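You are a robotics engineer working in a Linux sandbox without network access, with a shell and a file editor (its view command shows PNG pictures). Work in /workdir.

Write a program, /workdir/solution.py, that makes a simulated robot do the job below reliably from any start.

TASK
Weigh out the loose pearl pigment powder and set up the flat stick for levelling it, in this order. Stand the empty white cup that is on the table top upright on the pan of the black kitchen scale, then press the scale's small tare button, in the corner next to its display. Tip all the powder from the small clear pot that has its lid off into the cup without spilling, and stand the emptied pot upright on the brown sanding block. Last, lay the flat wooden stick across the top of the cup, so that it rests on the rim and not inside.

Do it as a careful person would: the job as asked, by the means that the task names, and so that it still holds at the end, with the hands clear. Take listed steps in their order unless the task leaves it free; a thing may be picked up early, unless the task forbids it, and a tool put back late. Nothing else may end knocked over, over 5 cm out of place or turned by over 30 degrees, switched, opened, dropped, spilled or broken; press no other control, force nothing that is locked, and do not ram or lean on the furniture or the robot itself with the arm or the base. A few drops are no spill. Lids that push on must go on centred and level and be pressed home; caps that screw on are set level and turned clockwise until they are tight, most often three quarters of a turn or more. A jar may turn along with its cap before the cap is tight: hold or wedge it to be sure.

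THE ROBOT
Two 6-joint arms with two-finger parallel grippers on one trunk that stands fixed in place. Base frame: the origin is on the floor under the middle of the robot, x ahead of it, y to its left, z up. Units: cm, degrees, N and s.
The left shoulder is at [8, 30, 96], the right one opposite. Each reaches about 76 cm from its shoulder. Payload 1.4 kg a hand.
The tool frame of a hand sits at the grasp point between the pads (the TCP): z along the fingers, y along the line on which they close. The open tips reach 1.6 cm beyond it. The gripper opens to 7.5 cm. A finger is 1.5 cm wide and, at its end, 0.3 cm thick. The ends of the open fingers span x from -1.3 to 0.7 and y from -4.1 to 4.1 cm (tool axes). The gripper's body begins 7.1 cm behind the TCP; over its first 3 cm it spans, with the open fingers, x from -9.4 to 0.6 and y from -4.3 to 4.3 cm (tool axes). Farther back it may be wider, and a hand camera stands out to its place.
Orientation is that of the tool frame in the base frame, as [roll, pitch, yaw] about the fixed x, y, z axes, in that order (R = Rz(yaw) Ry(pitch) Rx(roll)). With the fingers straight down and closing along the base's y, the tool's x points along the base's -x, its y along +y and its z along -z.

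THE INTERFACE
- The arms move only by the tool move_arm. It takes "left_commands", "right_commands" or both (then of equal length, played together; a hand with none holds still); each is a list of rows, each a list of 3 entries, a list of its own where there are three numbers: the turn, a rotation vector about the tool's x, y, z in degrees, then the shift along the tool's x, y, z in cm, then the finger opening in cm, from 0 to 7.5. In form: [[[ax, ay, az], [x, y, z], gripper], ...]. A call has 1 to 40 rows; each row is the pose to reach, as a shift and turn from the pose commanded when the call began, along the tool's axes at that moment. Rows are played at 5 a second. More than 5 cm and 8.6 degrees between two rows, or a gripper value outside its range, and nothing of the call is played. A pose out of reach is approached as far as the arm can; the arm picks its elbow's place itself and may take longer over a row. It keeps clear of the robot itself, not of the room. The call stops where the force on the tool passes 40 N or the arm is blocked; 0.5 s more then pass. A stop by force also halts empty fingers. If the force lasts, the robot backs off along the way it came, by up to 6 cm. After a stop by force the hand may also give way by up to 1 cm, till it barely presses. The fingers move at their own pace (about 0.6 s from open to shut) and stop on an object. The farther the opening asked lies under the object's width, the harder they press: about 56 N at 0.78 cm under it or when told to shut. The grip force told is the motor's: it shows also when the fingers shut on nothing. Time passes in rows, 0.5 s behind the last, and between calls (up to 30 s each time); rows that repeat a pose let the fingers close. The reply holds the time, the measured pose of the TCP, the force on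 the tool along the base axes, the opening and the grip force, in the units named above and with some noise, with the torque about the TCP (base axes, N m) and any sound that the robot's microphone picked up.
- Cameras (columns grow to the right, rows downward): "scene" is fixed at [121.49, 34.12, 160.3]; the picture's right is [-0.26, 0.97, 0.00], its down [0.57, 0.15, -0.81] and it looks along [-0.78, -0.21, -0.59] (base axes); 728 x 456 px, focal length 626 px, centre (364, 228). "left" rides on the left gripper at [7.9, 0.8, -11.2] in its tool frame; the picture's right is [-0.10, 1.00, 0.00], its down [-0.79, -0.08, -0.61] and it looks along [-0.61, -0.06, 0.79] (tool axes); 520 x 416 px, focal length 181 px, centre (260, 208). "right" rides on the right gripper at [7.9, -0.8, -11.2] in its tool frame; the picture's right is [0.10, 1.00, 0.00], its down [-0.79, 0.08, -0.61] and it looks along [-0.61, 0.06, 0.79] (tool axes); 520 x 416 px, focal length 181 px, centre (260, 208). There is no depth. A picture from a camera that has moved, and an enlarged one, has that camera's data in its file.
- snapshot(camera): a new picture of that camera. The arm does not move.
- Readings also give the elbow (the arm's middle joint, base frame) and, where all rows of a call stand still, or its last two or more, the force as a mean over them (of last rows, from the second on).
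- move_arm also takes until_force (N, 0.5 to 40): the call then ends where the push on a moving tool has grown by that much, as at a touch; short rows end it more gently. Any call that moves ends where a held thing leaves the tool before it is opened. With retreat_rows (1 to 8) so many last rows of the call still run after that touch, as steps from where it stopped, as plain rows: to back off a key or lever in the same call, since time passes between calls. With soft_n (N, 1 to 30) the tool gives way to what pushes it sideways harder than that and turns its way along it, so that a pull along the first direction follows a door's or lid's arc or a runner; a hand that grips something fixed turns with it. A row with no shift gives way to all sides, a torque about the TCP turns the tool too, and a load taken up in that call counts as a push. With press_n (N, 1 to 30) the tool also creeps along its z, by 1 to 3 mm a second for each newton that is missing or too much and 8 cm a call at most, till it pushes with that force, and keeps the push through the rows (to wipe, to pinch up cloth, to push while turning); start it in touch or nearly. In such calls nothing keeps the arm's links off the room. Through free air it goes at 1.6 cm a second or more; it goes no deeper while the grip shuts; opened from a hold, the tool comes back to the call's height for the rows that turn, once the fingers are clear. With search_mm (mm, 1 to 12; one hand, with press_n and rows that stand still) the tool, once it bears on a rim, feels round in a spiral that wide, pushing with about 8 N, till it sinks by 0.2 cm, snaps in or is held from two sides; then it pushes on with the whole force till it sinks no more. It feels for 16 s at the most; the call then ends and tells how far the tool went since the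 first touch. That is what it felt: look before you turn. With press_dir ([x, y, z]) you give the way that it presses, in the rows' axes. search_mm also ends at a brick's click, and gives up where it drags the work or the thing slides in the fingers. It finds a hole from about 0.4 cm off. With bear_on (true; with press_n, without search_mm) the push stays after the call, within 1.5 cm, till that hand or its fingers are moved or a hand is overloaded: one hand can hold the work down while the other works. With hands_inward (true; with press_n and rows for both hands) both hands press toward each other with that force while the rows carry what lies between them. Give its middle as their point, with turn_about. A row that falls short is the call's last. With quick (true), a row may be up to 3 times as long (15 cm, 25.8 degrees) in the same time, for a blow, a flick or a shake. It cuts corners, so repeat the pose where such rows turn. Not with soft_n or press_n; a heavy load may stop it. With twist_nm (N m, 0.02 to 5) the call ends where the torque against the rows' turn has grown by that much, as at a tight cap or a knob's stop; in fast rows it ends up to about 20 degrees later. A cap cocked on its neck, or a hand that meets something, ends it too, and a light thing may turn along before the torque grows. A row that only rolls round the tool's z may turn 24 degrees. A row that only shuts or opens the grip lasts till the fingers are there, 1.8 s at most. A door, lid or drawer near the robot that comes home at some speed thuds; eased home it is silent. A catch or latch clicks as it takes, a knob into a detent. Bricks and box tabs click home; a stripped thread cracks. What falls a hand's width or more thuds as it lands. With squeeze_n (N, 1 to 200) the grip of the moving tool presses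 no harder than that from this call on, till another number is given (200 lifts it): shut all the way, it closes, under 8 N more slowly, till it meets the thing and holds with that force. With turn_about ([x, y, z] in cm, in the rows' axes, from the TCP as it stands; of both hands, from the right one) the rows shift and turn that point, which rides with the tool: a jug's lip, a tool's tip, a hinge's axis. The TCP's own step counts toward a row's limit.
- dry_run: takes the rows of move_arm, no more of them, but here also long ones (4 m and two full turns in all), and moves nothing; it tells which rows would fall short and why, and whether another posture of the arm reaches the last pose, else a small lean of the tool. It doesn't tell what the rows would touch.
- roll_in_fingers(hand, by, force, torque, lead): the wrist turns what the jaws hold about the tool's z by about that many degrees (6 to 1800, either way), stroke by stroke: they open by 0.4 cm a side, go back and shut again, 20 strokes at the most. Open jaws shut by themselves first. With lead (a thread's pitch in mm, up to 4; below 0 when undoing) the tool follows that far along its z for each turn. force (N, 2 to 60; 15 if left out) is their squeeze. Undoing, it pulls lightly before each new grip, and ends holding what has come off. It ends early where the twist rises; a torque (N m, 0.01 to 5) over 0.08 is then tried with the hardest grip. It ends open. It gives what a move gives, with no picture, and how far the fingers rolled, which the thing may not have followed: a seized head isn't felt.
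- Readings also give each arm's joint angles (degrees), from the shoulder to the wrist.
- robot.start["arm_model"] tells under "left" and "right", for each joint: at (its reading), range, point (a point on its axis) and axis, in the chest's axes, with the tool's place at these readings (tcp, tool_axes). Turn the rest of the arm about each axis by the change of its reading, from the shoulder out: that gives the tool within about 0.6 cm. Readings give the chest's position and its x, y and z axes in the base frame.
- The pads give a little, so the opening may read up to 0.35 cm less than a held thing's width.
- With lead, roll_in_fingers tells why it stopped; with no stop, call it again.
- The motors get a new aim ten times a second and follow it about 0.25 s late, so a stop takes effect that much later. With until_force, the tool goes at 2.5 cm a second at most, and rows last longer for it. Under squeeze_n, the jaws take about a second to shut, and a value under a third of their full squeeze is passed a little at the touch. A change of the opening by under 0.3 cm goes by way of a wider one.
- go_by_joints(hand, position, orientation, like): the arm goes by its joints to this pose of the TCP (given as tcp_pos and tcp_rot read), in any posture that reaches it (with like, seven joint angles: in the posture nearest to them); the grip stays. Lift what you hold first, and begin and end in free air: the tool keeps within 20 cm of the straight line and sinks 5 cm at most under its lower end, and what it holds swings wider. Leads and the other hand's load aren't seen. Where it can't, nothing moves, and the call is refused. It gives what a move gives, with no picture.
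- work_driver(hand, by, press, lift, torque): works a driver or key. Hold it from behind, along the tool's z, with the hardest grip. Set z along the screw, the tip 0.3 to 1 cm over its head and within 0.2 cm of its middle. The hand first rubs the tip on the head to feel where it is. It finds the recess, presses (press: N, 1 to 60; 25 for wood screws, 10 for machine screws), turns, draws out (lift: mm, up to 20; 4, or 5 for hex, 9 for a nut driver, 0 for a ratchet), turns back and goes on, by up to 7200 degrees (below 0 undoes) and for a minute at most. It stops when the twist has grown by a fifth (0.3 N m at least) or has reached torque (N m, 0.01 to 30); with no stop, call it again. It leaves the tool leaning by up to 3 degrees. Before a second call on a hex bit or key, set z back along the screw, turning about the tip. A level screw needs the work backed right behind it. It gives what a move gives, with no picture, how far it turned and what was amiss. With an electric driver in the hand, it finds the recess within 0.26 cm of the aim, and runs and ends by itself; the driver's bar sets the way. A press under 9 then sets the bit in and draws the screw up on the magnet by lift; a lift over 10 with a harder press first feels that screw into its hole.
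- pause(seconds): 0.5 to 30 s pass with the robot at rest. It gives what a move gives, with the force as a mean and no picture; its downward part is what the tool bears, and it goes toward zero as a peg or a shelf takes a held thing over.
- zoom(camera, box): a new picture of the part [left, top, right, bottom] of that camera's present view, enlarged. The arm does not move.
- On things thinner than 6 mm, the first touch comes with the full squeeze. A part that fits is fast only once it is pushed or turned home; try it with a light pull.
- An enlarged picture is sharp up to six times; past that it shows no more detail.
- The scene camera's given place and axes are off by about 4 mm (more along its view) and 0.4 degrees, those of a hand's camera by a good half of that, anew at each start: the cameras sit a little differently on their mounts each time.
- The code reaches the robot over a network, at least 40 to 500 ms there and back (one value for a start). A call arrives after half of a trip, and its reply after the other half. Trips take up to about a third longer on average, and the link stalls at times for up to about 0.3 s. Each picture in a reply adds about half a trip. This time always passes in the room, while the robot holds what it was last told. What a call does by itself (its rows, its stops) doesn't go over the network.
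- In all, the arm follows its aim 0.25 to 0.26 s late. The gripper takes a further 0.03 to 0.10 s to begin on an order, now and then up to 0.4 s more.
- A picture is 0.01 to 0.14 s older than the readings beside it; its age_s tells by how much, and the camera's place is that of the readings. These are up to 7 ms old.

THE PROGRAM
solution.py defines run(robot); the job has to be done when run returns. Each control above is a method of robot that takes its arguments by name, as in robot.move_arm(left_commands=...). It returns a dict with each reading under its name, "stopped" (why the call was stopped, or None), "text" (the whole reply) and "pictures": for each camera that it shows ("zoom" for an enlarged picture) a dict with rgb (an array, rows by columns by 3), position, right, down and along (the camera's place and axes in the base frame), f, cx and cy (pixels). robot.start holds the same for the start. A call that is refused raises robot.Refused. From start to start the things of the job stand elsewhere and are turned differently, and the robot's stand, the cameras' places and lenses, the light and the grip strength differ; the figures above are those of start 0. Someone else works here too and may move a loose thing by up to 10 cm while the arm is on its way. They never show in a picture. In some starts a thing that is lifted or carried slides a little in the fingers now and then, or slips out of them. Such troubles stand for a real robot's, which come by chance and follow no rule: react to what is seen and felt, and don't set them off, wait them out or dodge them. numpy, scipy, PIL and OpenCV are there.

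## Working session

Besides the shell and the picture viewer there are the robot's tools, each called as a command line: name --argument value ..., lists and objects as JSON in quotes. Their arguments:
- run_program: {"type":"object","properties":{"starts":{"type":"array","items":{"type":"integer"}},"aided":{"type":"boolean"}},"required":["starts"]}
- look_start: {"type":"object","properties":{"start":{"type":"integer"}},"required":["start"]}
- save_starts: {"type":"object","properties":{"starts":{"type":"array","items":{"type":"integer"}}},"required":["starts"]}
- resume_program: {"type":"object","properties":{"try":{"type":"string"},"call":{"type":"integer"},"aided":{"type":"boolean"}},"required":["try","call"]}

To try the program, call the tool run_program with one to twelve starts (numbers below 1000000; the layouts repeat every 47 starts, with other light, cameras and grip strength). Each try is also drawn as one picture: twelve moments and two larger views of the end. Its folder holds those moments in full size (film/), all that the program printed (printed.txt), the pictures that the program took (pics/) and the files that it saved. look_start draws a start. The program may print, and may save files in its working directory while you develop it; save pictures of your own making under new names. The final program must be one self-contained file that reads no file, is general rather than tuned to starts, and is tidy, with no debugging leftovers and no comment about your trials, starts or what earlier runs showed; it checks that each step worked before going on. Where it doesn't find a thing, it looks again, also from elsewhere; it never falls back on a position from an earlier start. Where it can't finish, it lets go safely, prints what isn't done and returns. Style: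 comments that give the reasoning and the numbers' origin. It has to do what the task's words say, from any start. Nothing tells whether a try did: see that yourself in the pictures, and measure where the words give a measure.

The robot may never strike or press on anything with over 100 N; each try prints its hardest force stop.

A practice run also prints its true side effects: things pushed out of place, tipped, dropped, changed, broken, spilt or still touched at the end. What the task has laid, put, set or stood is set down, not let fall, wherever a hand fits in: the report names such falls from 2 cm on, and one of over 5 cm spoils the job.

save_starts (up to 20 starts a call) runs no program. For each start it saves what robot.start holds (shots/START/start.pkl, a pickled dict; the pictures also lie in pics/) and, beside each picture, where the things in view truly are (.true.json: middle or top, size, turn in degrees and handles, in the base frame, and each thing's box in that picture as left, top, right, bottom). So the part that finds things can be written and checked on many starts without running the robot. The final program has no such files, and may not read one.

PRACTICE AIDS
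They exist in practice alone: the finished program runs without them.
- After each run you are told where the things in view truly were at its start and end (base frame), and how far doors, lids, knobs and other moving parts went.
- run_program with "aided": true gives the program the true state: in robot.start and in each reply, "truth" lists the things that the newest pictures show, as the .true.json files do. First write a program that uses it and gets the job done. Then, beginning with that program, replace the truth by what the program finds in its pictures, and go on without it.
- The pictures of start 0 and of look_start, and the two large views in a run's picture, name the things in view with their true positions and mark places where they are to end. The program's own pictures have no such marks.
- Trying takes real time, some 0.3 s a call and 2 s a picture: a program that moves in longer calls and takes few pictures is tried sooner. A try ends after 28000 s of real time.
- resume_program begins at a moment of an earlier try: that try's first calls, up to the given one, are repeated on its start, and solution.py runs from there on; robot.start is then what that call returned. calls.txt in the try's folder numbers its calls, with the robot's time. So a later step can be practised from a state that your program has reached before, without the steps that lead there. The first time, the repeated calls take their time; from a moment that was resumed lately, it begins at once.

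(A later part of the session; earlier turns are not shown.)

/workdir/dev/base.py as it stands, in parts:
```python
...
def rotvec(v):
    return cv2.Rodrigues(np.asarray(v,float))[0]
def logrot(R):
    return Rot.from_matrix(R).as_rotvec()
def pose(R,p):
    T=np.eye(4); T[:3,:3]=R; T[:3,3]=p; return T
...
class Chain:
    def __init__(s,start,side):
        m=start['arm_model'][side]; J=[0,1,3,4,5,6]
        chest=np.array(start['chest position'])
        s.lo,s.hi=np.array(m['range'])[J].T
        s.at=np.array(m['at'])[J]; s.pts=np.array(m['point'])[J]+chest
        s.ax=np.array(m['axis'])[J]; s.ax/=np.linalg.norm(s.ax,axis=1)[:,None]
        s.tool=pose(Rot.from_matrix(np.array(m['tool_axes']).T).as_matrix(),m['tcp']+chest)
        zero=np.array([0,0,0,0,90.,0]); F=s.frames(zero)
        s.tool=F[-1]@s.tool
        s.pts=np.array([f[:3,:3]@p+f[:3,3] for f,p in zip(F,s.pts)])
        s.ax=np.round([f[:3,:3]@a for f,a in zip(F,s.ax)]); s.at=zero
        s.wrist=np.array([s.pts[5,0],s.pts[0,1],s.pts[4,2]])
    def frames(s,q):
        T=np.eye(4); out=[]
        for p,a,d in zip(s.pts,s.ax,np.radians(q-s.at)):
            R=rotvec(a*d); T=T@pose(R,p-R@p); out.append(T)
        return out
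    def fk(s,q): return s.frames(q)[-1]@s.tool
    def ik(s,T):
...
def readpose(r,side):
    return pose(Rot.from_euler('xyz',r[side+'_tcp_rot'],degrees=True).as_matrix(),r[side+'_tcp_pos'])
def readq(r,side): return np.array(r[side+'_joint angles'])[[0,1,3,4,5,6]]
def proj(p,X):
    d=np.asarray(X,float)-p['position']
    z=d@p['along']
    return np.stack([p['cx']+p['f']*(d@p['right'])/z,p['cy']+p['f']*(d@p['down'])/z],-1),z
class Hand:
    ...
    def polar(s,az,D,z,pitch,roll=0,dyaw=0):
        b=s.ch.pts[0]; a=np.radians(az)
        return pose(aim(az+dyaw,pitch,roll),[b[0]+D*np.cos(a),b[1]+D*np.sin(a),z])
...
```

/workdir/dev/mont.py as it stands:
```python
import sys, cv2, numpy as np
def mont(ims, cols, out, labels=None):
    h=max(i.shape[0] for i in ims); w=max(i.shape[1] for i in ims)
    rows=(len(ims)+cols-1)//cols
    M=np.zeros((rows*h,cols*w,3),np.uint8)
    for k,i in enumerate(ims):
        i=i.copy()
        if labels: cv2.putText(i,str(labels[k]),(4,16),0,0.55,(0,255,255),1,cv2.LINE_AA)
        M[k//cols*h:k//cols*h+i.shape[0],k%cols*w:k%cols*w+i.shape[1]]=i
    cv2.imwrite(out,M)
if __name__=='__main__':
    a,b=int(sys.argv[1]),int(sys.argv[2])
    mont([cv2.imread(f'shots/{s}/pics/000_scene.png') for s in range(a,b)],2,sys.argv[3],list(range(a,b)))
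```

run_program --starts '[2]' --aided true

```text
start 2: the program ran to its end; ended at 204 s after 107 calls; force stops 0; side effects: none; picture: runs/006_start2/film.png
truly, at the start (base frame, cm): mixing cup middle [61.0, 22.5, 94.7], turned -90.0 degrees; kitchen scale pan top [52.8, 6.5, 91.8], turned -90.0 degrees; kitchen scale tare button middle [42.4, 1.0, 91.9], slid to -0.0 (shut 0.0, open 0.2); pearl pigment pot middle [54.5, -13.1, 104.0], turned 1.0 degrees; sanding block middle [47.5, -36.0, 91.5], turned -104.0 degrees; stir stick middle [48.0, 31.5, 101.9], turned -105.0 degrees; gloss paint tin middle [48.0, 31.5, 95.9], turned -90.0 degrees; lid middle [42.0, -10.5, 90.5], turned -90.0 degrees; kitchen scale middle [51.0, 6.5, 90.9], turned -90.0 degrees; gloss paint tin middle [55.0, -10.5, 95.9], turned -90.0 degrees; glove drawer middle [56.4, -10.5, 76.5], slid to 0.0 (shut 0.0, open 38.0); clamp drawer middle [56.5, 50.2, 76.5], slid to 0.0 (shut 0.0, open 38.0); mixing drawer middle [56.5, -61.8, 76.5], slid to 0.0 (shut 0.0, open 38.0)
truly, at the end (base frame, cm): mixing cup middle [61.0, 22.5, 94.7], turned -90.0 degrees; kitchen scale pan top [52.8, 6.5, 91.8], turned -90.0 degrees; kitchen scale tare button middle [42.4, 1.0, 91.9], slid to -0.0 (shut 0.0, open 0.2); pearl pigment pot middle [54.5, -13.1, 104.0], turned 1.0 degrees; sanding block middle [47.5, -36.0, 91.5], turned -104.0 degrees; stir stick middle [48.0, 31.5, 101.9], turned -105.0 degrees; gloss paint tin middle [48.0, 31.5, 95.9], turned -90.0 degrees; kitchen scale middle [51.0, 6.5, 90.9], turned -90.0 degrees; short tape strip middle [92.4, 23.3, 108.3], turned 12.0 degrees; lid middle [42.0, -10.5, 90.5], turned -90.0 degrees; gloss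 paint tin middle [55.0, -10.5, 95.9], turned -90.0 degrees; model bench middle [102.2, 32.6, 100.0], turned 12.0 degrees
truly, parts that move: kitchen scale tare button slides from 0 (shut) to 2 (open) mm: -0 at the start, -0 to -0 on the way, -0 at the end; glove drawer slides from 0 (shut) to 380 (open) mm: 0 at the start, 0 to 0 on the way, 0 at the end; clamp drawer slides from 0 (shut) to 380 (open) mm: 0 at the start, 0 to 0 on the way, 0 at the end; mixing drawer slides from 0 (shut) to 380 (open) mm: 0 at the start, 0 to 0 on the way, 0 at the end
left [-0.01  0.07  0.34] [ 0.8 -0.8  0.1] [-4.0, 2.4, -6.2]
left [-0.31 -0.33  0.16] [ 0.4 -0.3  0. ] [-7.3, 2.9, -8.9]
left [ 0.38 -0.22 -0.82] [-1.3  0.8  0.5] [0.8, -0.9, 0.9]
left [ 0.25 -0.19  0.2 ] [-0.9  0.  -0.6] [1.1, 0.7, -1.7]
left [-0.11 -0.07  0.16] [ 0.3 -0.6  0.9] [-1.6, 0.1, -2.3]
left [ 0.43  0.21 -0.17] [ 0.4  0.9 -1.2] [4.1, -2.4, 5.4]
unreach [ 7.8352599  42.71897517 13.76776938 93.75213221 93.90684359 81.79878626] -2.0070688204131315 -5.752132205872982
unreach [-6.53498337e-04  2.30739913e+01  2.03191546e+01  1.01609411e+02
  9.00060254e+01  1.69470440e-03] 0.08429038126593724 -13.60941129107212
unreach [-7.00007892e+01  5.08062586e+00  4.65400728e+01  9.33818585e+01
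  9.00059475e+01  1.58350305e-03] 2.0954494272975737 -5.38185847566443
unreach [1.45604519e-03 2.31632620e+01 2.01318932e+01 1.01694543e+02
 8.99958673e+01 1.15067719e-02] 0.07965295320890675 -13.694543056155482
right [-0.37 -0.31  0.33] [0.5 0.4 0.9] [-5.5, -1.0, -8.4]
right [ 0.36  0.   -0.23] [-0.2  0.2 -1.1] [3.2, 0.8, 2.3]
right [-0.13  0.05 -0.21] [-0.4 -0.1  0.6] [2.4, 0.6, 3.8]
right [ 0.02 -0.15  0.23] [-1.1 -0.4 -0.1] [-6.3, -4.3, -9.1]
right [ 0.1  -0.08 -0.31] [-1.   0.3  0.2] [4.4, 5.7, 5.7]
right [ 0.27  0.25 -0.22] [-0.2  0.6 -0.5] [3.0, 0.6, 0.6]
right [-0.15 -0.05  0.2 ] [-0.1  0.   0.8] [4.6, 0.6, 4.6]
right [ 0.21  0.05 -0.2 ] [-0.2 -0.1 -0.5] [2.4, 1.9, 0.7]
right [0.05 0.09 0.56] [0.6 0.8 0.4] [3.0, 1.6, 5.0]
right [-0.61 -0.17 -0.3 ] [ 0.1  1.  -0.5] [-3.7, -2.3, -4.3]
right [0.22 0.13 0.01] [-0.2 -0.  -0. ] [3.9, 0.4, 6.1]
right [-0.2   0.09  0.04] [-0.  -0.4  1.1] [-1.9, -1.8, -2.3]
right [ 0.3  -0.26 -0.2 ] [ 0.8  0.3 -0.8] [2.1, -1.1, 1.0]
right [-0.32  0.26 -0.23] [-0.3 -0.7  0.6] [-0.7, 2.4, -1.2]
right [-0.15  0.02  0.16] [-0.2 -0.6 -0.7] [-3.2, 3.0, -5.8]
right [ 0.18 -0.15  0.73] [-1.1 -0.5 -0. ] [0.6, -0.1, 3.7]
right [ 0.15  0.3  -0.16] [-0.7 -0.1 -0.5] [1.9, 0.9, 3.0]
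right [-0.26 -0.11 -0.41] [-0.6  0.6 -0.8] [2.3, -0.3, 2.3]
right [ 0.1  -0.03  0.21] [-0.5 -0.8 -0.3] [-0.3, 1.1, 0.5]
right [-0.03  0.03  0.05] [-0.5 -0.1  0.5] [-4.2, 0.8, -8.0]
right [ 0.16 -0.1  -0.32] [ 0.8  0.6 -0.4] [1.3, 0.8, 3.5]
right [-0.26 -0.    0.07] [0.1 0.2 0.5] [1.7, 1.6, 1.7]
unreach [1.45604519e-03 2.31632620e+01 2.01318932e+01 1.01694543e+02
 8.99958673e+01 1.15067719e-02] 0.07965295320890675 -13.694543056155482
unreach [-6.99982414e+01  5.09889494e+00  4.64962251e+01  9.33945783e+01
  8.99960408e+01  1.17545772e-02] 2.0905236084114307 -5.394578258758614
```

```bash
cd /workdir; ls runs/006_start2; python3 -c "
import sys,pickle; sys.path.insert(0,'dev')
from mont import *
L=pickle.load(open('runs/006_start2/log.pkl','rb'))
mont([h[1]['rgb'][...,::-1] for h in L['hand']]+[L['hand'][1][2]['rgb'][...,::-1]],2,'dev/m0.png')
mont([cv2.resize(s[3]['rgb'][...,::-1],None,fx=.7,fy=.7,interpolation=cv2.INTER_AREA) for s in L['shots'][::4]],4,'dev/m1.png')
"
```

```text
calls.txt
film
film.png
log.pkl
pics
printed.txt
solution.py
```

View /workdir/dev/m0.png

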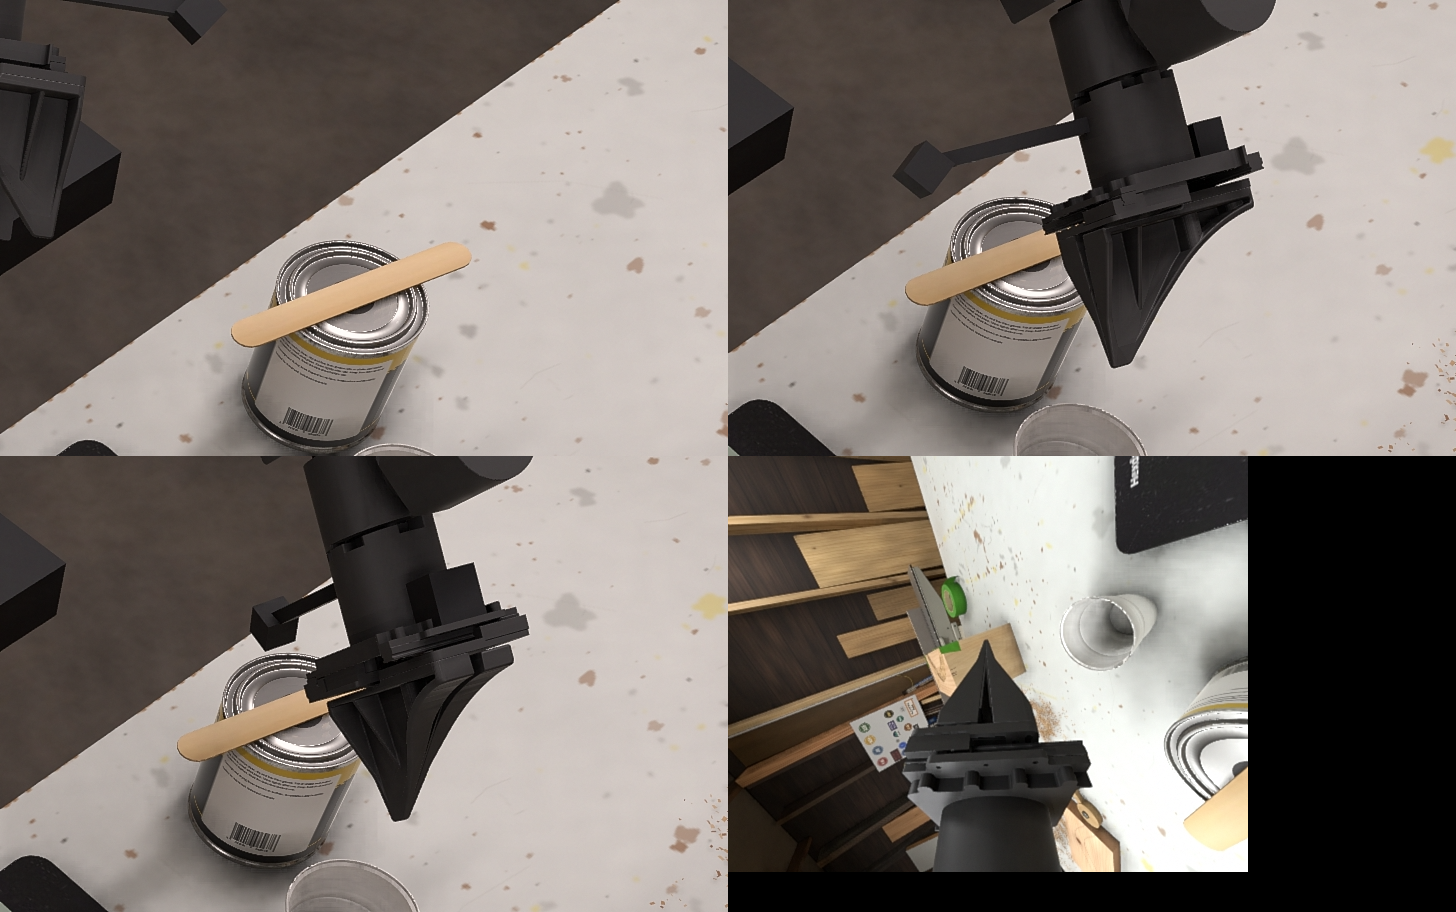

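View /workdir/dev/m1.png

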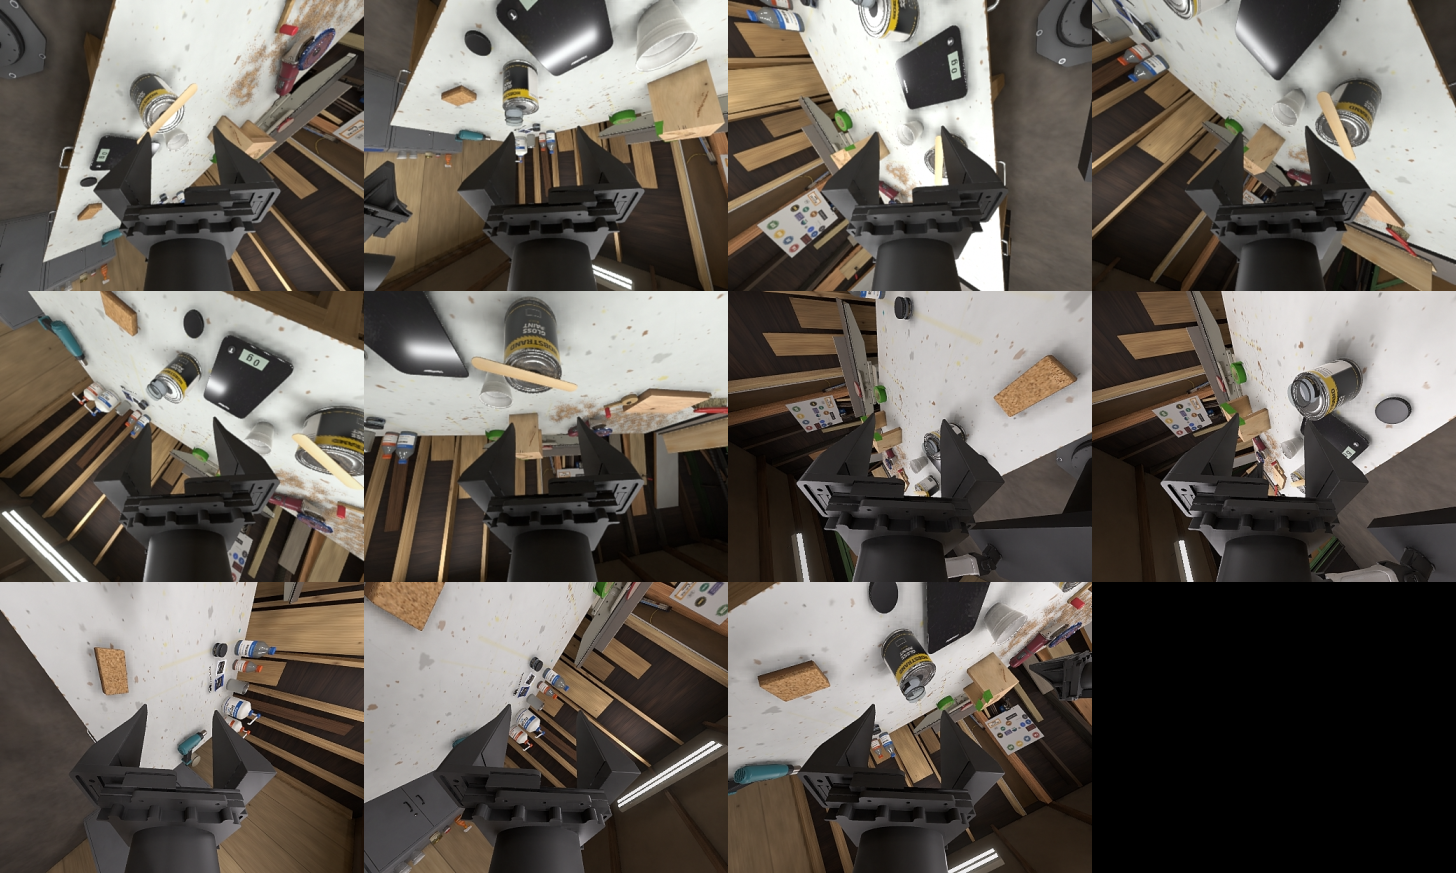

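```bash
cd /workdir; cat > dev/reg.py <<'E'
import sys; sys.path.insert(0,'/workdir/dev')
from base import *
from scipy.optimize import least_squares
BENCH=90.
CELL=0.15; X0,Y0=25.,-80.; NX,NY=600,1130
def camR(p): return Rot.from_matrix(np.array([p['right'],p['down'],p['along']]).T).as_matrix()
def K(p): return np.array([[p['f'],0,p['cx']-.5],[0,p['f'],p['cy']-.5],[0,0,1]])
def maph(p,R,C,z=BENCH):
    A=np.array([[0,CELL,X0-C[0]],[CELL,0,Y0-C[1]],[0,0,z-C[2]]])
    return K(p)@R.T@A
def speckle(rgb,size):
    b=cv2.GaussianBlur(rgb[...,2],(0,0),0.6)
    bg=cv2.medianBlur(b,size).astype(np.float32)+1
    return np.clip(1-b/bg,-0.05,0.3).astype(np.float32)
def benchmask(rgb,valid,size):
    m=cv2.medianBlur(rgb,size).astype(np.float32)
    v=m.max(2); sat=(v-m.min(2))/(v+1)
    ref=np.percentile(v[valid],85)
    ok=valid&(v>0.55*ref)&(sat<0.22)
    return ok
def make_map(tiles):
    M=np.zeros((NX,NY,3),np.uint8); V=np.zeros((NX,NY),bool); S=np.zeros((NX,NY),np.float32)
    for p in tiles:
        H=maph(p,camR(p),p['position'])
        w=cv2.warpPerspective(p['rgb'],H,(NY,NX),flags=cv2.INTER_LINEAR|cv2.WARP_INVERSE_MAP,borderMode=cv2.BORDER_REPLICATE)
        v=cv2.warpPerspective(np.ones(p['rgb'].shape[:2],np.uint8),H,(NY,NX),flags=cv2.INTER_NEAREST|cv2.WARP_INVERSE_MAP)>0
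        M[v]=w[v]; V|=v; S[v]=speckle(w,25)[v]
    ok=benchmask(M,V,21)
    ok=cv2.erode(ok.astype(np.uint8),np.ones((13,13)))>0
    return M,S*ok,ok
def register(p,R,C,S,ok,wide=True,dbg=None):
    h,w=p['rgb'].shape[:2]; Kk=K(p); Ki=np.linalg.inv(Kk); R0,C0=R,C
    uu,vv=np.meshgrid(np.arange(w),np.arange(h))
    I=speckle(p['rgb'],19)
    dz=np.stack([uu,vv,np.ones_like(uu)],-1)@(R@Ki)[2]
    good=cv2.erode(benchmask(p['rgb'],dz<-0.1,15).astype(np.uint8),np.ones((9,9)))
    I=I*good
    for it,(rad,half,blur) in enumerate([(34,20,1.6),(8,14,1.),(3,12,.7),(2,12,.7)][0 if wide else 1:]):
        H=maph(p,R,C); up=np.array([[2,0,.5],[0,2,.5],[0,0,1]])
        W=cv2.resize(cv2.warpPerspective(S,up@H,(2*w,2*h)),(w,h),interpolation=cv2.INTER_AREA)
        d=np.stack([uu,vv,np.ones_like(uu)],-1)@(R@Ki).T
        V=(cv2.warpPerspective(ok.astype(np.uint8),H,(w,h),flags=cv2.INTER_NEAREST)>0)&(d[...,2]<-0.22*np.linalg.norm(d,axis=2))
        W=cv2.GaussianBlur(W*V,(0,0),blur); J=cv2.copyMakeBorder(cv2.GaussianBlur(I,(0,0),blur),*[rad]*4,cv2.BORDER_CONSTANT,value=0)
        J=J+np.random.default_rng(0).normal(0,.002,J.shape).astype(np.float32)
        pts=cv2.goodFeaturesToTrack(W,160,0.01,10,mask=V.astype(np.uint8),blockSize=7)
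        if pts is None: return None
        P=[];N=[]
        for u,v in pts.reshape(-1,2).astype(int):
            if min(u,v,w-1-u,h-1-v)<half: continue
            N.append(cv2.matchTemplate(J[v-half:v+half+2*rad+1,u-half:u+half+2*rad+1],W[v-half:v+half+1,u-half:u+half+1],cv2.TM_CCOEFF_NORMED)); P.append((u,v))
        if len(P)<8: return None
        P=np.array(P); N=np.array(N); D=d[P[:,1],P[:,0]]; X=C+D*((BENCH-C[2])/D[:,2])[:,None]
        if rad>10:
            Nm=np.array([cv2.dilate(n,np.ones((5,5))) for n in N]); Nm=np.clip(Nm-0.3,0,1)**2
            g=np.radians(np.arange(-8,8.1,.8)); G=np.stack(np.meshgrid(g,g,g),-1).reshape(-1,3); G=G[np.linalg.norm(G,axis=1)<.16]
            Rs=Rot.from_rotvec(G).as_matrix()
            q=(D@R)@Rs@Kk.T; o=np.round(q[...,:2]/q[...,2:]-P+rad).astype(int)
            ins=((o>=0)&(o<=2*rad)).all(2); o=o.clip(0,2*rad)
            sc=(Nm[np.arange(len(P)),o[...,1],o[...,0]]*ins).sum(1)
            R=R@Rs[sc.argmax()]; continue
        U=[];Xs=[]
        for n,x,pp in zip(N,X,P):
            j,i=np.unravel_index(n.argmax(),n.shape)
            if n[j,i]<0.55 or min(i,j)==0 or max(i,j)==2*rad: continue
            sub=lambda a,b,c:.5*(a-c)/(a-2*b+c-1e-9)
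            U.append(pp+[i-rad+sub(*n[j,i-1:i+2]),j-rad+sub(*n[j-1:j+2,i])]); Xs.append(x)
        if len(U)<6: return None
        U=np.array(U);Xs=np.array(Xs)
        def res(x):
            q=(Xs-C-x[3:])@(R@rotvec(x[:3]))@Kk.T
            return np.r_[(q[:,:2]/q[:,2:]-U).ravel(),(C+x[3:]-C0)/2]
        s=least_squares(res,np.zeros(6),loss='cauchy',f_scale=1. if rad>4 else .4,x_scale=[.01]*3+[.3]*3)
        R=R@rotvec(s.x[:3]); C=C+s.x[3:]; e=np.linalg.norm(s.fun[:-3].reshape(-1,2),axis=1)
    inl=e<1
    return R,C,Xs[inl],U[inl],len(P),np.median(e)
if __name__=='__main__':
    import time
    L=pickle.load(open(sys.argv[1]+'/log.pkl','rb'))
    M,S,ok=make_map(L['tiles'])
    cv2.imwrite('dev/m0.png',np.vstack([M[...,::-1],cv2.cvtColor((np.where(ok,255-S*800,60)).clip(0,255).astype(np.uint8),cv2.COLOR_GRAY2BGR)]))
    out=[]
    for k,T,r,p in L['shots']:
        t=time.time(); R0=camR(p); g=register(p,R0,p['position'],S,ok)
        if g is None: print(k,'fail'); continue
        R,C,X,U,n,e=g; Tr=readpose(r,k)
        Tt=pose(R,C)@np.linalg.inv(pose(R0,p['position']))@Tr
        print(k,readq(r,k).round(),len(X),n,'%.2f'%e,'rot(tool)',np.degrees(logrot(Tr[:3,:3].T@Tt[:3,:3])).round(1),'tcp',(Tt-Tr)[:3,3].round(2),'%.1fs'%(time.time()-t))
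        out.append((k,r,p,R,C,X,U,Tt))
    pickle.dump(out,open(sys.argv[1]+'/reg.pkl','wb'))
E
python3 dev/reg.py runs/006_start2
```

```text
left [ -2.   4.  59.  83.  94. -54.] 46 102 0.17 rot(tool) [ 2.9  1.6 -1.2] tcp [-0.77  0.15 -1.06] 0.2s
left [-2. 21. 47. 58. 86. 55.] 70 117 0.12 rot(tool) [-3.4  2.4 -1.9] tcp [-0.45  0.39 -1.4 ] 0.2s
left [-15.  17.  49.  71.  81.  19.] 76 120 0.16 rot(tool) [-1.1  3.8 -2.2] tcp [-0.62 -0.15 -1.18] 0.2s
left [-15. -11.  73.  63.  70.  41.] 44 111 0.14 rot(tool) [-2.1  3.  -2.9] tcp [-0.49  0.09 -1.29] 0.2s
left [33. 11. 56. 66. 90.  0.] 39 97 0.15 rot(tool) [-0.1  3.9 -1.2] tcp [-0.49  1.16 -1.31] 0.2s
left [ 21.  -9.  93.  38.  98. -86.] 42 114 0.15 rot(tool) [ 3.4 -0.1 -0.7] tcp [-0.3   0.48 -1.7 ] 0.2s
left [25.  2. 76. 46. 84. 81.] 33 127 0.16 rot(tool) [-4.1  0.6 -1.6] tcp [-0.27  0.85 -1.56] 0.2s
left [ 23.  -5.  63.  78.  93. -90.] 37 88 0.13 rot(tool) [ 3.4 -0.2 -1. ] tcp [-0.56  0.74 -1.33] 0.2s
left [17.  1. 58. 81. 84. 91.] 37 104 0.15 rot(tool) [-3.9  0.1 -1.5] tcp [-0.6   0.6  -1.14] 0.2s
left [ 19.  33.  34.  58.  94. -68.] 39 99 0.12 rot(tool) [ 3.4  1.3 -1.1] tcp [-0.41  0.77 -1.76] 0.2s
left [ 16.   9.  62.  76.  95. -80.] 47 107 0.12 rot(tool) [ 3.3  0.4 -0.9] tcp [-0.7   0.49 -1.08] 0.2s
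left [ 17.   8.  57.  59.  96. -62.] 39 93 0.11 rot(tool) [ 3.1  1.6 -1. ] tcp [-0.42  0.71 -1.6 ] 0.2s
left [ 9.  3. 67. 68. 85. 55.] 49 128 0.13 rot(tool) [-3.1  2.3 -1.7] tcp [-0.7   0.53 -1.13] 0.2s
left [  1.  13.  49.  71.  92. -29.] 45 112 0.15 rot(tool) [ 2.   3.  -1.4] tcp [-0.68  0.18 -1.38] 0.2s
left [ -2.  25.  34.  71.  93. -30.] 57 101 0.11 rot(tool) [ 2.1  3.1 -1.3] tcp [-0.6   0.09 -1.48] 0.2s
left [10.  1. 72. 62. 90. -1.] 30 109 0.22 rot(tool) [-0.2  3.9 -1.5] tcp [-0.62  0.57 -1.14] 0.2s
left [34.  7. 57. 70. 85. 54.] 27 101 0.20 rot(tool) [-3.6  2.1 -1.5] tcp [-0.46  1.15 -1.39] 0.2s
left [25. 13. 55. 76. 74. 15.] 29 97 0.17 rot(tool) [-1.3  3.6 -2.1] tcp [-0.73  0.96 -0.97] 0.2s
left [-1.  3. 74. 47. 84. 67.] 52 118 0.11 rot(tool) [-3.7  2.  -1.9] tcp [-0.35  0.18 -1.46] 0.2s
left [ 51. -11.  87.  57.  97. -49.] 15 45 0.17 rot(tool) [ 2.7  2.9 -0.5] tcp [-0.22  1.35 -1.29] 0.1s
left [-0.  1. 68. 71. 98.  9.] 52 116 0.15 rot(tool) [-0.3  3.7 -0.9] tcp [-0.75  0.16 -1.03] 0.2s
left [ 41.  -4.  75.  57.  84. -78.] 17 47 0.15 rot(tool) [ 3.9  1.2 -1.5] tcp [-0.16  1.15 -1.5 ] 0.1s
right [ 10.  10.  50.  79.  89. -18.] 28 87 0.12 rot(tool) [-1.5  0.8 -2.1] tcp [-0.09  0.57 -0.17] 0.2s
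right [ 2. 10. 47. 80. 87. 22.] 43 81 0.11 rot(tool) [-0.6  1.6 -2.3] tcp [-0.04  0.38 -0.12] 0.2s
right [ -15.    1.   71.   57.   65. -101.] 42 82 0.10 rot(tool) [-0.8 -1.7 -1.7] tcp [-0.49  1.24 -0.51] 0.2s
right [ 28.  11.  55.  72. 101.  90.] 44 98 0.10 rot(tool) [ 1.7  0.9 -2.6] tcp [-0.08 -0.45 -0.68] 0.2s
right [ 48.   4.  78.  46.  96. -84.] 20 100 0.06 rot(tool) [-2.1 -1.  -2.7] tcp [-0.38  0.69 -0.96] 0.2s
right [ 2. -3. 79. 48. 82. 92.] 41 87 0.12 rot(tool) [ 1.5  0.9 -2.5] tcp [-0.29 -0.09 -0.74] 0.2s
right [ 25.  -4.  86.  42.  97. -68.] 29 83 0.07 rot(tool) [-1.9 -0.6 -2.7] tcp [-0.24  0.89 -0.7 ] 0.2s
right [-8. -6. 68. 58. 83. 52.] 25 27 0.18 rot(tool) [ 0.4  1.5 -2.4] tcp [-0.15  0.17 -0.31] 0.1s
right [  34.  -14.   86.   68.   69. -103.] 9 52 0.07 rot(tool) [-1.  -1.3 -1.7] tcp [-0.94  0.66 -0.65] 0.1s
right [35. 14. 54. 57. 84. 67.] 29 111 0.14 rot(tool) [ 1.3  1.2 -2.4] tcp [ 0.38 -0.22 -0.66] 0.2s
right [-16.   2.  58.  75.  84.  90.] 37 45 0.15 rot(tool) [ 1.3  1.2 -2.2] tcp [-0.58  0.04 -0.54] 0.1s
right [ 21.  15.  45.  84.  94. -55.] 35 81 0.09 rot(tool) [-2.  -0.3 -2.2] tcp [-0.28  0.86 -0.5 ] 0.2s
right [33. -5. 81. 60. 85. 46.] 40 101 0.16 rot(tool) [ 0.6  1.5 -2.3] tcp [ 0.17 -0.   -0.44] 0.2s
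right [ 12. -20.  88.  57. 100. -91.] 43 95 0.11 rot(tool) [-1.4 -1.6 -2.8] tcp [-0.32  1.3  -0.89] 0.2s
right [-28.  -0.  66.  59.  61.  49.] 22 25 0.20 rot(tool) [ 0.1  1.6 -1.5] tcp [-0.05  0.03 -0.04] 0.1s
right [36.  0. 74. 59. 84. 62.] 31 106 0.14 rot(tool) [ 1.   1.4 -2.4] tcp [ 0.2  -0.12 -0.54] 0.2s
right [ 15. -12.  93.  60. 124. -60.] 39 95 0.15 rot(tool) [-1.9 -0.9 -3.2] tcp [ 0.03  0.92 -0.89] 0.2s
right [ 41. -12.  90.  59. 136. -53.] 39 94 0.12 rot(tool) [-1.9 -0.3 -3.7] tcp [ 0.13  0.78 -0.81] 0.2s
right [14. -9. 82. 63. 85. 43.] 40 99 0.16 rot(tool) [ 0.1  1.6 -2.4] tcp [-0.08  0.19 -0.33] 0.2s
right [-2.  0. 60. 80. 88. 15.] 42 94 0.12 rot(tool) [-1.   1.5 -2.2] tcp [-0.01  0.48 -0.08] 0.2s
right [ 42.  -7.  78.  69. 104.  71.] 32 93 0.13 rot(tool) [ 1.2  1.4 -2.8] tcp [ 0.11 -0.23 -0.63] 0.2s
right [ -2. -14.  83.  66.  84. -74.] 36 80 0.15 rot(tool) [-1.6 -1.2 -2.2] tcp [-0.31  1.26 -0.53] 0.2s
```

```bash
cd /workdir; cat > dev/cal.py <<'E'
import sys; sys.path.insert(0,'/workdir/dev')
from reg import *
np.set_printoptions(linewidth=200,suppress=True,precision=2)
L=pickle.load(open(sys.argv[1]+'/log.pkl','rb')); D=pickle.load(open(sys.argv[1]+'/reg.pkl','rb'))
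ch={k:Chain(L['start'],k) for k in ['left','right']}
def torques(c,q):
    F=c.frames(q); P=[f[:3,:3]@p+f[:3,3] for f,p in zip(F,c.pts)]; A=[f[:3,:3]@a for f,a in zip(F,c.ax)]
    T=F[-1]@c.tool
    cm=[P[0],(P[1]+P[2])/2,(P[2]+P[3])/2,(P[3]+P[4])/2,P[5],T[:3,:3]@[-4.4,0,-8.5]+T[:3,3]]
    m=[0,1.47,.98,.47,.4,.6]
    return np.array([sum(A[j]@np.cross((cm[i]-P[j])/100,[0,0,-9.81*m[i]]) for i in range(j,6)) for j in range(6)])
items=[]
for k,r,p,R,C,X,U,Tt in D:
    Tr=readpose(r,k); q=ch[k].ik(Tr)[0]
    items.append((k,q,np.linalg.inv(ch[k].fk(q))@pose(camR(p),p['position']),pose(R,C),torques(ch[k],q),np.linalg.inv(Tr)@pose(camR(p),p['position'])))
print(items[0][4],items[5][4],items[9][4]); print(np.mean([i[5] for i in items if i[0]=='left'],0).round(4));print(np.mean([i[5] for i in items if i[0]=='right'],0).round(4))
for usec,useb in [(0,0),(1,0),(1,1)]:
    def res(x,pr=True):
        W=pose(rotvec(np.radians(x[:3])),x[3:6]); W=pose(np.eye(3),[55,0,90])@W@pose(np.eye(3),[-55,0,-90])
        out=[]
        for k,q,Mn,Tc,tau,_ in items:
            a=x[6:30] if k=='left' else x[30:54]
            T=W@ch[k].fk(q+a[:6]+usec*a[6:12]*tau+useb*a[18:24]*np.tanh(tau/.05))@Mn@pose(rotvec(np.radians(a[12:15])),a[15:18])
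            out.append(np.r_[np.degrees(logrot(T[:3,:3].T@Tc[:3,:3])),(Tc-T)[:3,3]])
        out=np.array(out)
        if not pr: return out
        sa=[3]*6+[1]*6+[.25]*3+[.2]*3+[.5]*6
        return np.r_[(out/([.1]*3+[.05]*3)).ravel(),x/np.array([.4]*3+[.7]*3+sa+sa)]
    s=least_squares(res,np.zeros(54),loss='soft_l1'); x=s.x; o=res(x,False)
    print(usec,useb,'rms',o.std(0),'max',abs(o).max(0)); print(' world',x[:6])
    for a in (x[6:30],x[30:54]): print('  dq',a[:6],'c',a[6:12],'mount',a[12:18],'b',a[18:])
E
python3 dev/cal.py runs/006_start2
```

```text
[ 0.    5.11  4.59  0.93 -0.04  0.  ] [ 0.    4.6   5.89  1.33 -0.05  0.  ] [ 0.    9.67  5.18  1.3  -0.02  0.  ]
[[ -0.1   -0.79  -0.61   7.9 ]
 [  1.    -0.08  -0.06   0.74]
 [  0.    -0.61   0.79 -11.19]
 [  0.     0.     0.     1.  ]]
[[  0.1   -0.79  -0.61   7.98]
 [  1.     0.08   0.06  -0.78]
 [  0.    -0.61   0.79 -11.14]
 [  0.     0.     0.     1.  ]]
0 0 rms [0.15 0.13 0.12 0.06 0.08 0.07] max [0.42 0.31 0.24 0.19 0.21 0.18]
 world [-0.26 -0.67 -0.56  0.71 -0.13  0.01]
  dq [-0.32  0.65 -0.53  4.4  -0.03  1.39] c [-0.  0.  0.  0.  0.  0.] mount [-0.03  0.23  0.12  0.    0.13 -0.15] b [-0.  0. -0.  0. -0. -0.]
  dq [-0.25  0.19 -0.28  2.18 -1.96 -2.65] c [-0.  0. -0.  0. -0.  0.] mount [-0.24  0.01 -0.07  0.11  0.37  0.52] b [0. 0. 0. 0. 0. 0.]
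1 0 rms [0.12 0.11 0.1  0.06 0.08 0.06] max [0.38 0.32 0.25 0.16 0.22 0.18]
 world [-0.24 -0.73 -0.51  0.74 -0.08  0.09]
  dq [-0.29  0.41 -0.83  3.98 -0.09  1.4 ] c [-0.    0.04  0.08  0.33  1.06  0.  ] mount [ 0.02  0.23  0.12  0.    0.11 -0.13] b [ 0. -0.  0. -0. -0. -0.]
  dq [-0.28 -0.08 -0.34  2.05 -1.94 -2.63] c [0.   0.04 0.03 0.14 0.86 0.  ] mount [-0.23  0.01 -0.07  0.11  0.36  0.54] b [0. 0. 0. 0. 0. 0.]
1 1 rms [0.11 0.11 0.1  0.06 0.08 0.06] max [0.4  0.31 0.27 0.16 0.23 0.17]
 world [-0.23 -0.74 -0.5   0.74 -0.06  0.09]
  dq [-0.28  0.39 -0.78  3.84 -0.09  1.41] c [-0.    0.03  0.08  0.36 -0.59  0.  ] mount [ 0.08  0.22  0.12  0.    0.1  -0.13] b [ 0.    0.01 -0.02  0.07  0.22  0.01]
  dq [-0.29 -0.08 -0.32  2.01 -1.94 -2.64] c [0.   0.04 0.03 0.13 0.66 0.  ] mount [-0.22  0.01 -0.06  0.11  0.36  0.54] b [ 0.   -0.   -0.01  0.05  0.03  0.  ]
```

```bash
cd /workdir; cat > dev/ov.py <<'E'
import sys; sys.path.insert(0,'/workdir/dev')
from reg import *
from mont import mont
L=pickle.load(open('runs/006_start2/log.pkl','rb')); c=Chain(L['start'],'left')
x=np.array([-0.26,-0.67,-0.56,0.71,-0.13,0.01]); dq=np.array([-0.32,0.65,-0.53,4.4,-0.03,1.39])
W=pose(rotvec(np.radians(x[:3])),x[3:6]); W=pose(np.eye(3),[55,0,90])@W@pose(np.eye(3),[-55,0,-90])
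ims=[]
def line(im,p,T,a,b,col,s):
    u,_=proj(p,(T[:3,:3]@np.array([a,b],float).T).T+T[:3,3]); u=(u*s).astype(int); cv2.line(im,tuple(u[0]),tuple(u[1]),col,1,cv2.LINE_AA)
for r,p,hp in L['hand'][1:2]:
    T=W@c.fk(c.ik(readpose(r,'left'))[0]+dq)
    print('view dir in tool',T[:3,:3].T@(T[:3,3]-p['position'])/np.linalg.norm(T[:3,3]-p['position']))
    im=cv2.resize((255*(p['rgb'][...,::-1]/255.)**.5).astype(np.uint8),None,fx=2,fy=2)
    for xx in range(-10,11,2): line(im,p,T,[xx,0,2],[xx,0,-20],(0,255,0) if xx else (0,0,255),2)
    for zz in range(-20,3,2): line(im,p,T,[-10,0,zz],[10,0,zz],(0,255,0) if zz else (0,0,255),2)
    ims.append(im[:800,250:1200])
hp=L['shots'][29][3]; r=L['shots'][29][2]; T=readpose(r,'right')
im=cv2.resize((255*(hp['rgb'][...,::-1]/255.)**.5).astype(np.uint8),None,fx=2,fy=2)
for yy in [-8,-6,-3.75,0,3.75,6,8]: line(im,hp,T,[.6,yy,1.6],[.6,yy,-7.1],(0,255,0),2)
for zz in [1.6,0,-2,-4,-6,-7.1]: line(im,hp,T,[.6,-8,zz],[.6,8,zz],(0,255,0) if zz else (0,0,255),2)
ims.append(im[30:830,170:870])
cv2.imwrite('dev/m0.png',np.hstack(ims))
E
python3 dev/ov.py
```

```text
view dir in tool [-0.56092527  0.8276162   0.02035346]
```

View /workdir/dev/m0.png

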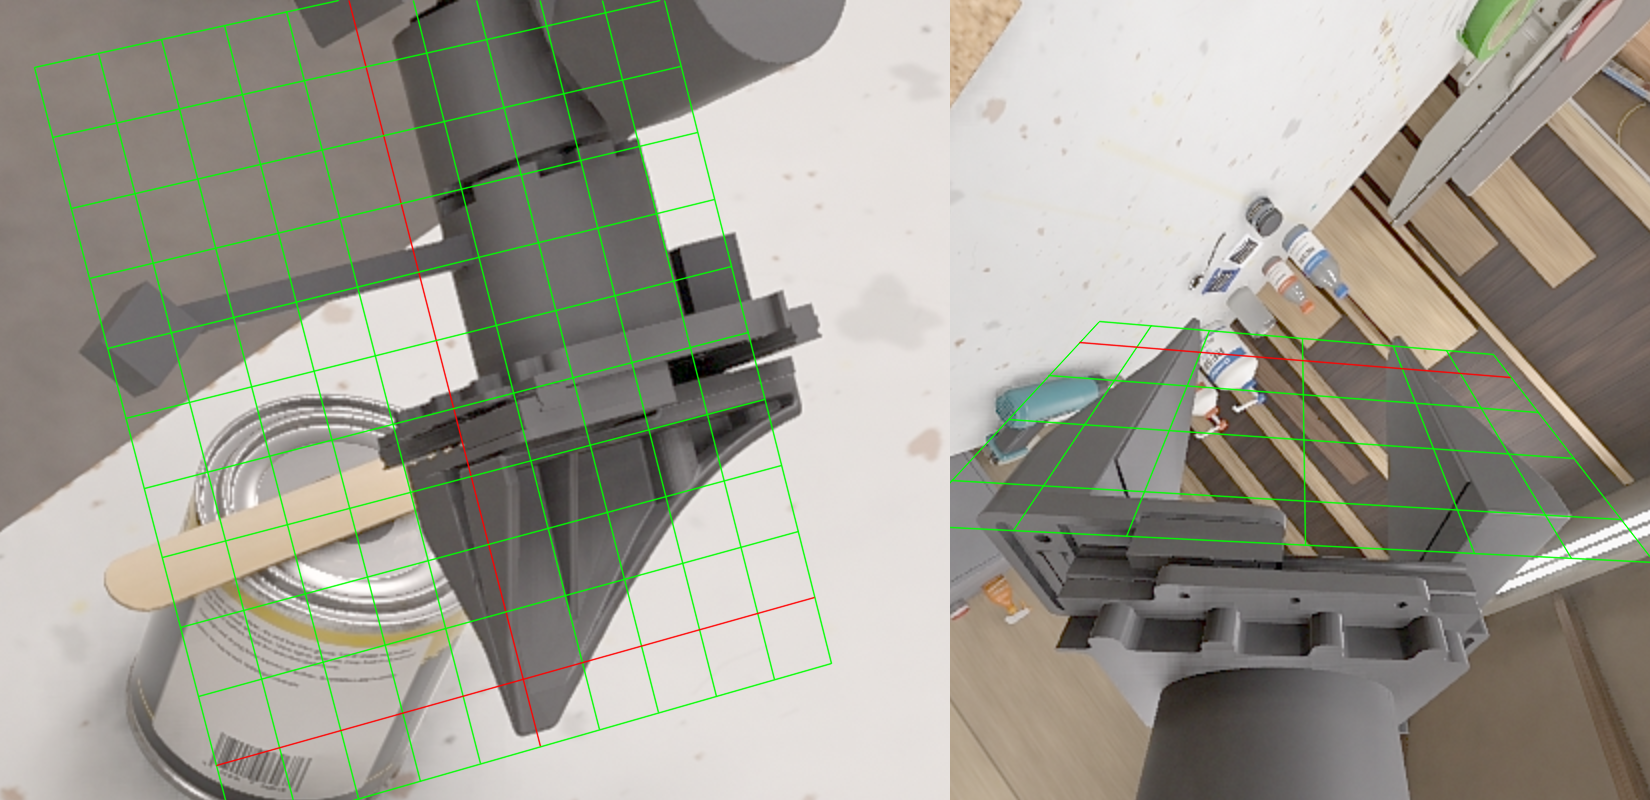

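```bash
cd /workdir; cat > dev/lag.py <<'E'
import sys; sys.path.insert(0,'/workdir/dev')
from reg import *
from mont import mont
np.set_printoptions(linewidth=200,suppress=True,precision=2)
L=pickle.load(open('runs/006_start2/log.pkl','rb')); c=Chain(L['start'],'right')
prev=None
for k,T,r,p in L['shots'][22:34]:
    q=c.ik(readpose(r,k))[0]
    if prev is not None: print(np.sign(q-prev),q-c.ik(T)[0])
    prev=q
import json
ims=[]
for i,cen,rings in [(1,[69.5,27.2],[(90,2.8),(96.3,3.7),(99.5,4.35)]),(2,[53.1,.3],[(101.8,2.8),(105,2.8),(106.2,2.8)]),(3,None,None)]:
    p={k:np.array(v) for k,v in json.load(open(f'runs/005_start0/pics/00{i}_zoom.json')).items()}
    im=cv2.imread(f'runs/005_start0/pics/00{i}_zoom.png')
    a=np.linspace(0,6.283,60)
    if cen:
        for z,r in rings:
            u,_=proj(p,np.c_[cen[0]+r*np.cos(a),cen[1]+r*np.sin(a),z+0*a])
            for w in u: cv2.circle(im,tuple(w.astype(int)),1,(0,0,255),-1)
    else:
        for X in [[42.4,12.1,92.1],[40,9.1,91.8],[40,26.1,91.8]]:
            cv2.circle(im,tuple(proj(p,X)[0].astype(int)),2,(0,0,255),-1)
        for uv in [(371,202),(559,235),(544,284),(352,251),(256,209),(311,209),(283,208),(250,161),(197,195),(75,455)]:
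            d=camR(p)@np.array([(uv[0]-p['cx'])/p['f'],(uv[1]-p['cy'])/p['f'],1]); print(uv,p['position']+d*(91.85-p['position'][2])/d[2])
    ims.append(im[:,180:620])
cv2.imwrite('dev/m0.png',np.hstack(ims))
E
python3 dev/lag.py
```

```text
[-1. -1. -1.  1. -1.  1.] [-0.03  0.63 -0.18 -0.34 -0.29 -1.13]
[-1. -1.  1. -1. -1. -1.] [ 0.04 -0.06  0.15  0.33  0.01  0.49]
[ 1.  1. -1.  1.  1.  1.] [-0.04 -1.17  1.66 -1.61  0.37 -0.38]
[ 1. -1.  1. -1. -1. -1.] [-0.12  0.71 -0.82  1.13  0.14  0.29]
[-1. -1.  1.  1. -1.  1.] [ 0.16  0.35  0.41 -0.94 -0.43 -0.43]
[ 1. -1.  1. -1.  1. -1.] [-0.03  0.05 -0.79  0.86 -0.06  0.83]
[-1. -1. -1.  1. -1.  1.] [ 0.22 -0.09  0.81 -0.92  0.15 -0.39]
[ 1. -1.  1.  1. -1. -1.] [ 0.62  0.05 -0.95 -0.16  1.    1.19]
[ 1.  1. -1. -1.  1.  1.] [-0.04 -1.42  2.37 -0.49 -0.88 -0.55]
[-1. -1.  1.  1.  1.  1.] [ 0.42  0.15 -0.01 -0.38  0.32  0.28]
[ 1.  1. -1.  1.  1. -1.] [ 0.04 -0.35  0.27 -0.09 -0.29  1.09]
(371, 202) [41.57 14.86 91.85]
(559, 235) [41.6  20.82 91.85]
(544, 284) [43.95 20.84 91.85]
(352, 251) [43.98 14.87 91.85]
(256, 209) [42.82 11.51 91.85]
(311, 209) [42.38 13.15 91.85]
(283, 208) [42.55 12.3  91.85]
(250, 161) [40.6  10.69 91.85]
(197, 195) [42.64  9.55 91.85]
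(75, 455) [54.62  9.48 91.85]
```

View /workdir/dev/m0.png

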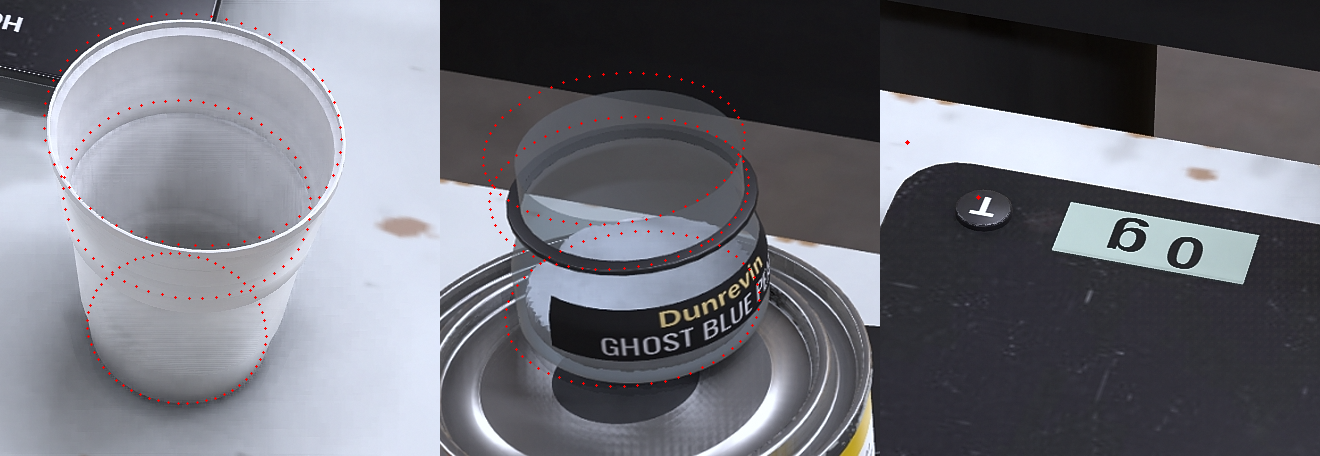

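```bash
cd /workdir; cat > dev/ex3.py <<'E'
np.set_printoptions(linewidth=200,suppress=True,precision=2)
def run(robot):
    st=robot.start; k='right'; h=Hand(robot,k); c=h.ch
    cmd=readpose(st,k); log=[]
    def play(Ts,grip=7.5,**kw):
        nonlocal cmd
        I=np.linalg.inv(cmd)
        h.r=robot.move_arm(right_commands=[[list(np.degrees(logrot((I@T)[:3,:3]))),list((I@T)[:3,3]),grip] for T in Ts],**kw); cmd=Ts[-1]
        return h.r
    T=cmd.copy(); Ts=[]
    for i in range(4): T=T.copy(); T[2,3]+=3.3; Ts.append(T)
    play(Ts); print('start-sync',c.ik(cmd)[0]-c.ik(readpose(h.r,k))[0])
    for T in [h.polar(0,30,115,45),h.polar(-15,55,108,50)]:
        h.r=robot.go_by_joints(hand=k,position=list(T[:3,3]),orientation=list(Rot.from_matrix(T[:3,:3]).as_euler('xyz',degrees=True))); cmd=T
        print('gbj',c.ik(cmd)[0]-c.ik(readpose(h.r,k))[0])
    q=c.ik(cmd)[0]
    for d,n in [(3,4),(.5,1),(.5,1),(-.5,1),(-.5,1),(-.5,1),(-.5,1),(-.5,1),(-3,4),(3,1),(-3,1),(3,8),(-3,8)]:
        play([c.fk(q+d*(i+1)/n*np.array([1,1,-1,1,1,1])) for i in range(n)]); q=q+d*np.array([1,1,-1,1,1,1])
        e=q-c.ik(readpose(h.r,k))[0]
        r=robot.pause(seconds=1)
        print(d,n,e,q-c.ik(readpose(r,k))[0],r['right_mean force'])
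    def to(T,n,**kw):
        A=cmd; v=logrot(A[:3,:3].T@T[:3,:3]); d=T[:3,3]-A[:3,3]
        return play([pose(A[:3,:3]@rotvec(v*i/n),A[:3,3]+d*i/n) for i in range(1,n+1)],**kw)
    to(h.polar(-20,48,100,25),10,grip=0); to(h.polar(-20,48,95,25),5,grip=0)
    print('before',h.r['right_tcp_pos'],cmd[:3,3],h.r['right_wrist_force'])
    r=to(h.polar(-20,48,89,25),30,grip=0,until_force=4); print(r['text'][r['text'].find('right_tcp'):], r['stopped'])
    for dz in [0,-.3,-.3,-.3,-.3,.6,.6,.5,.5,2]:
        M=readpose(h.r,k)
        h.r=robot.move_arm(right_commands=[[[0,0,0],list(M[:3,:3].T@[0,0,dz]),0]]*3); print(dz,h.r['right_tcp_pos'],h.r['right_wrist_force'],h.r['stopped'],h.r['right_finger_gap'])
E
cat dev/base.py dev/ex3.py > solution.py
```

```text
(no output)
```

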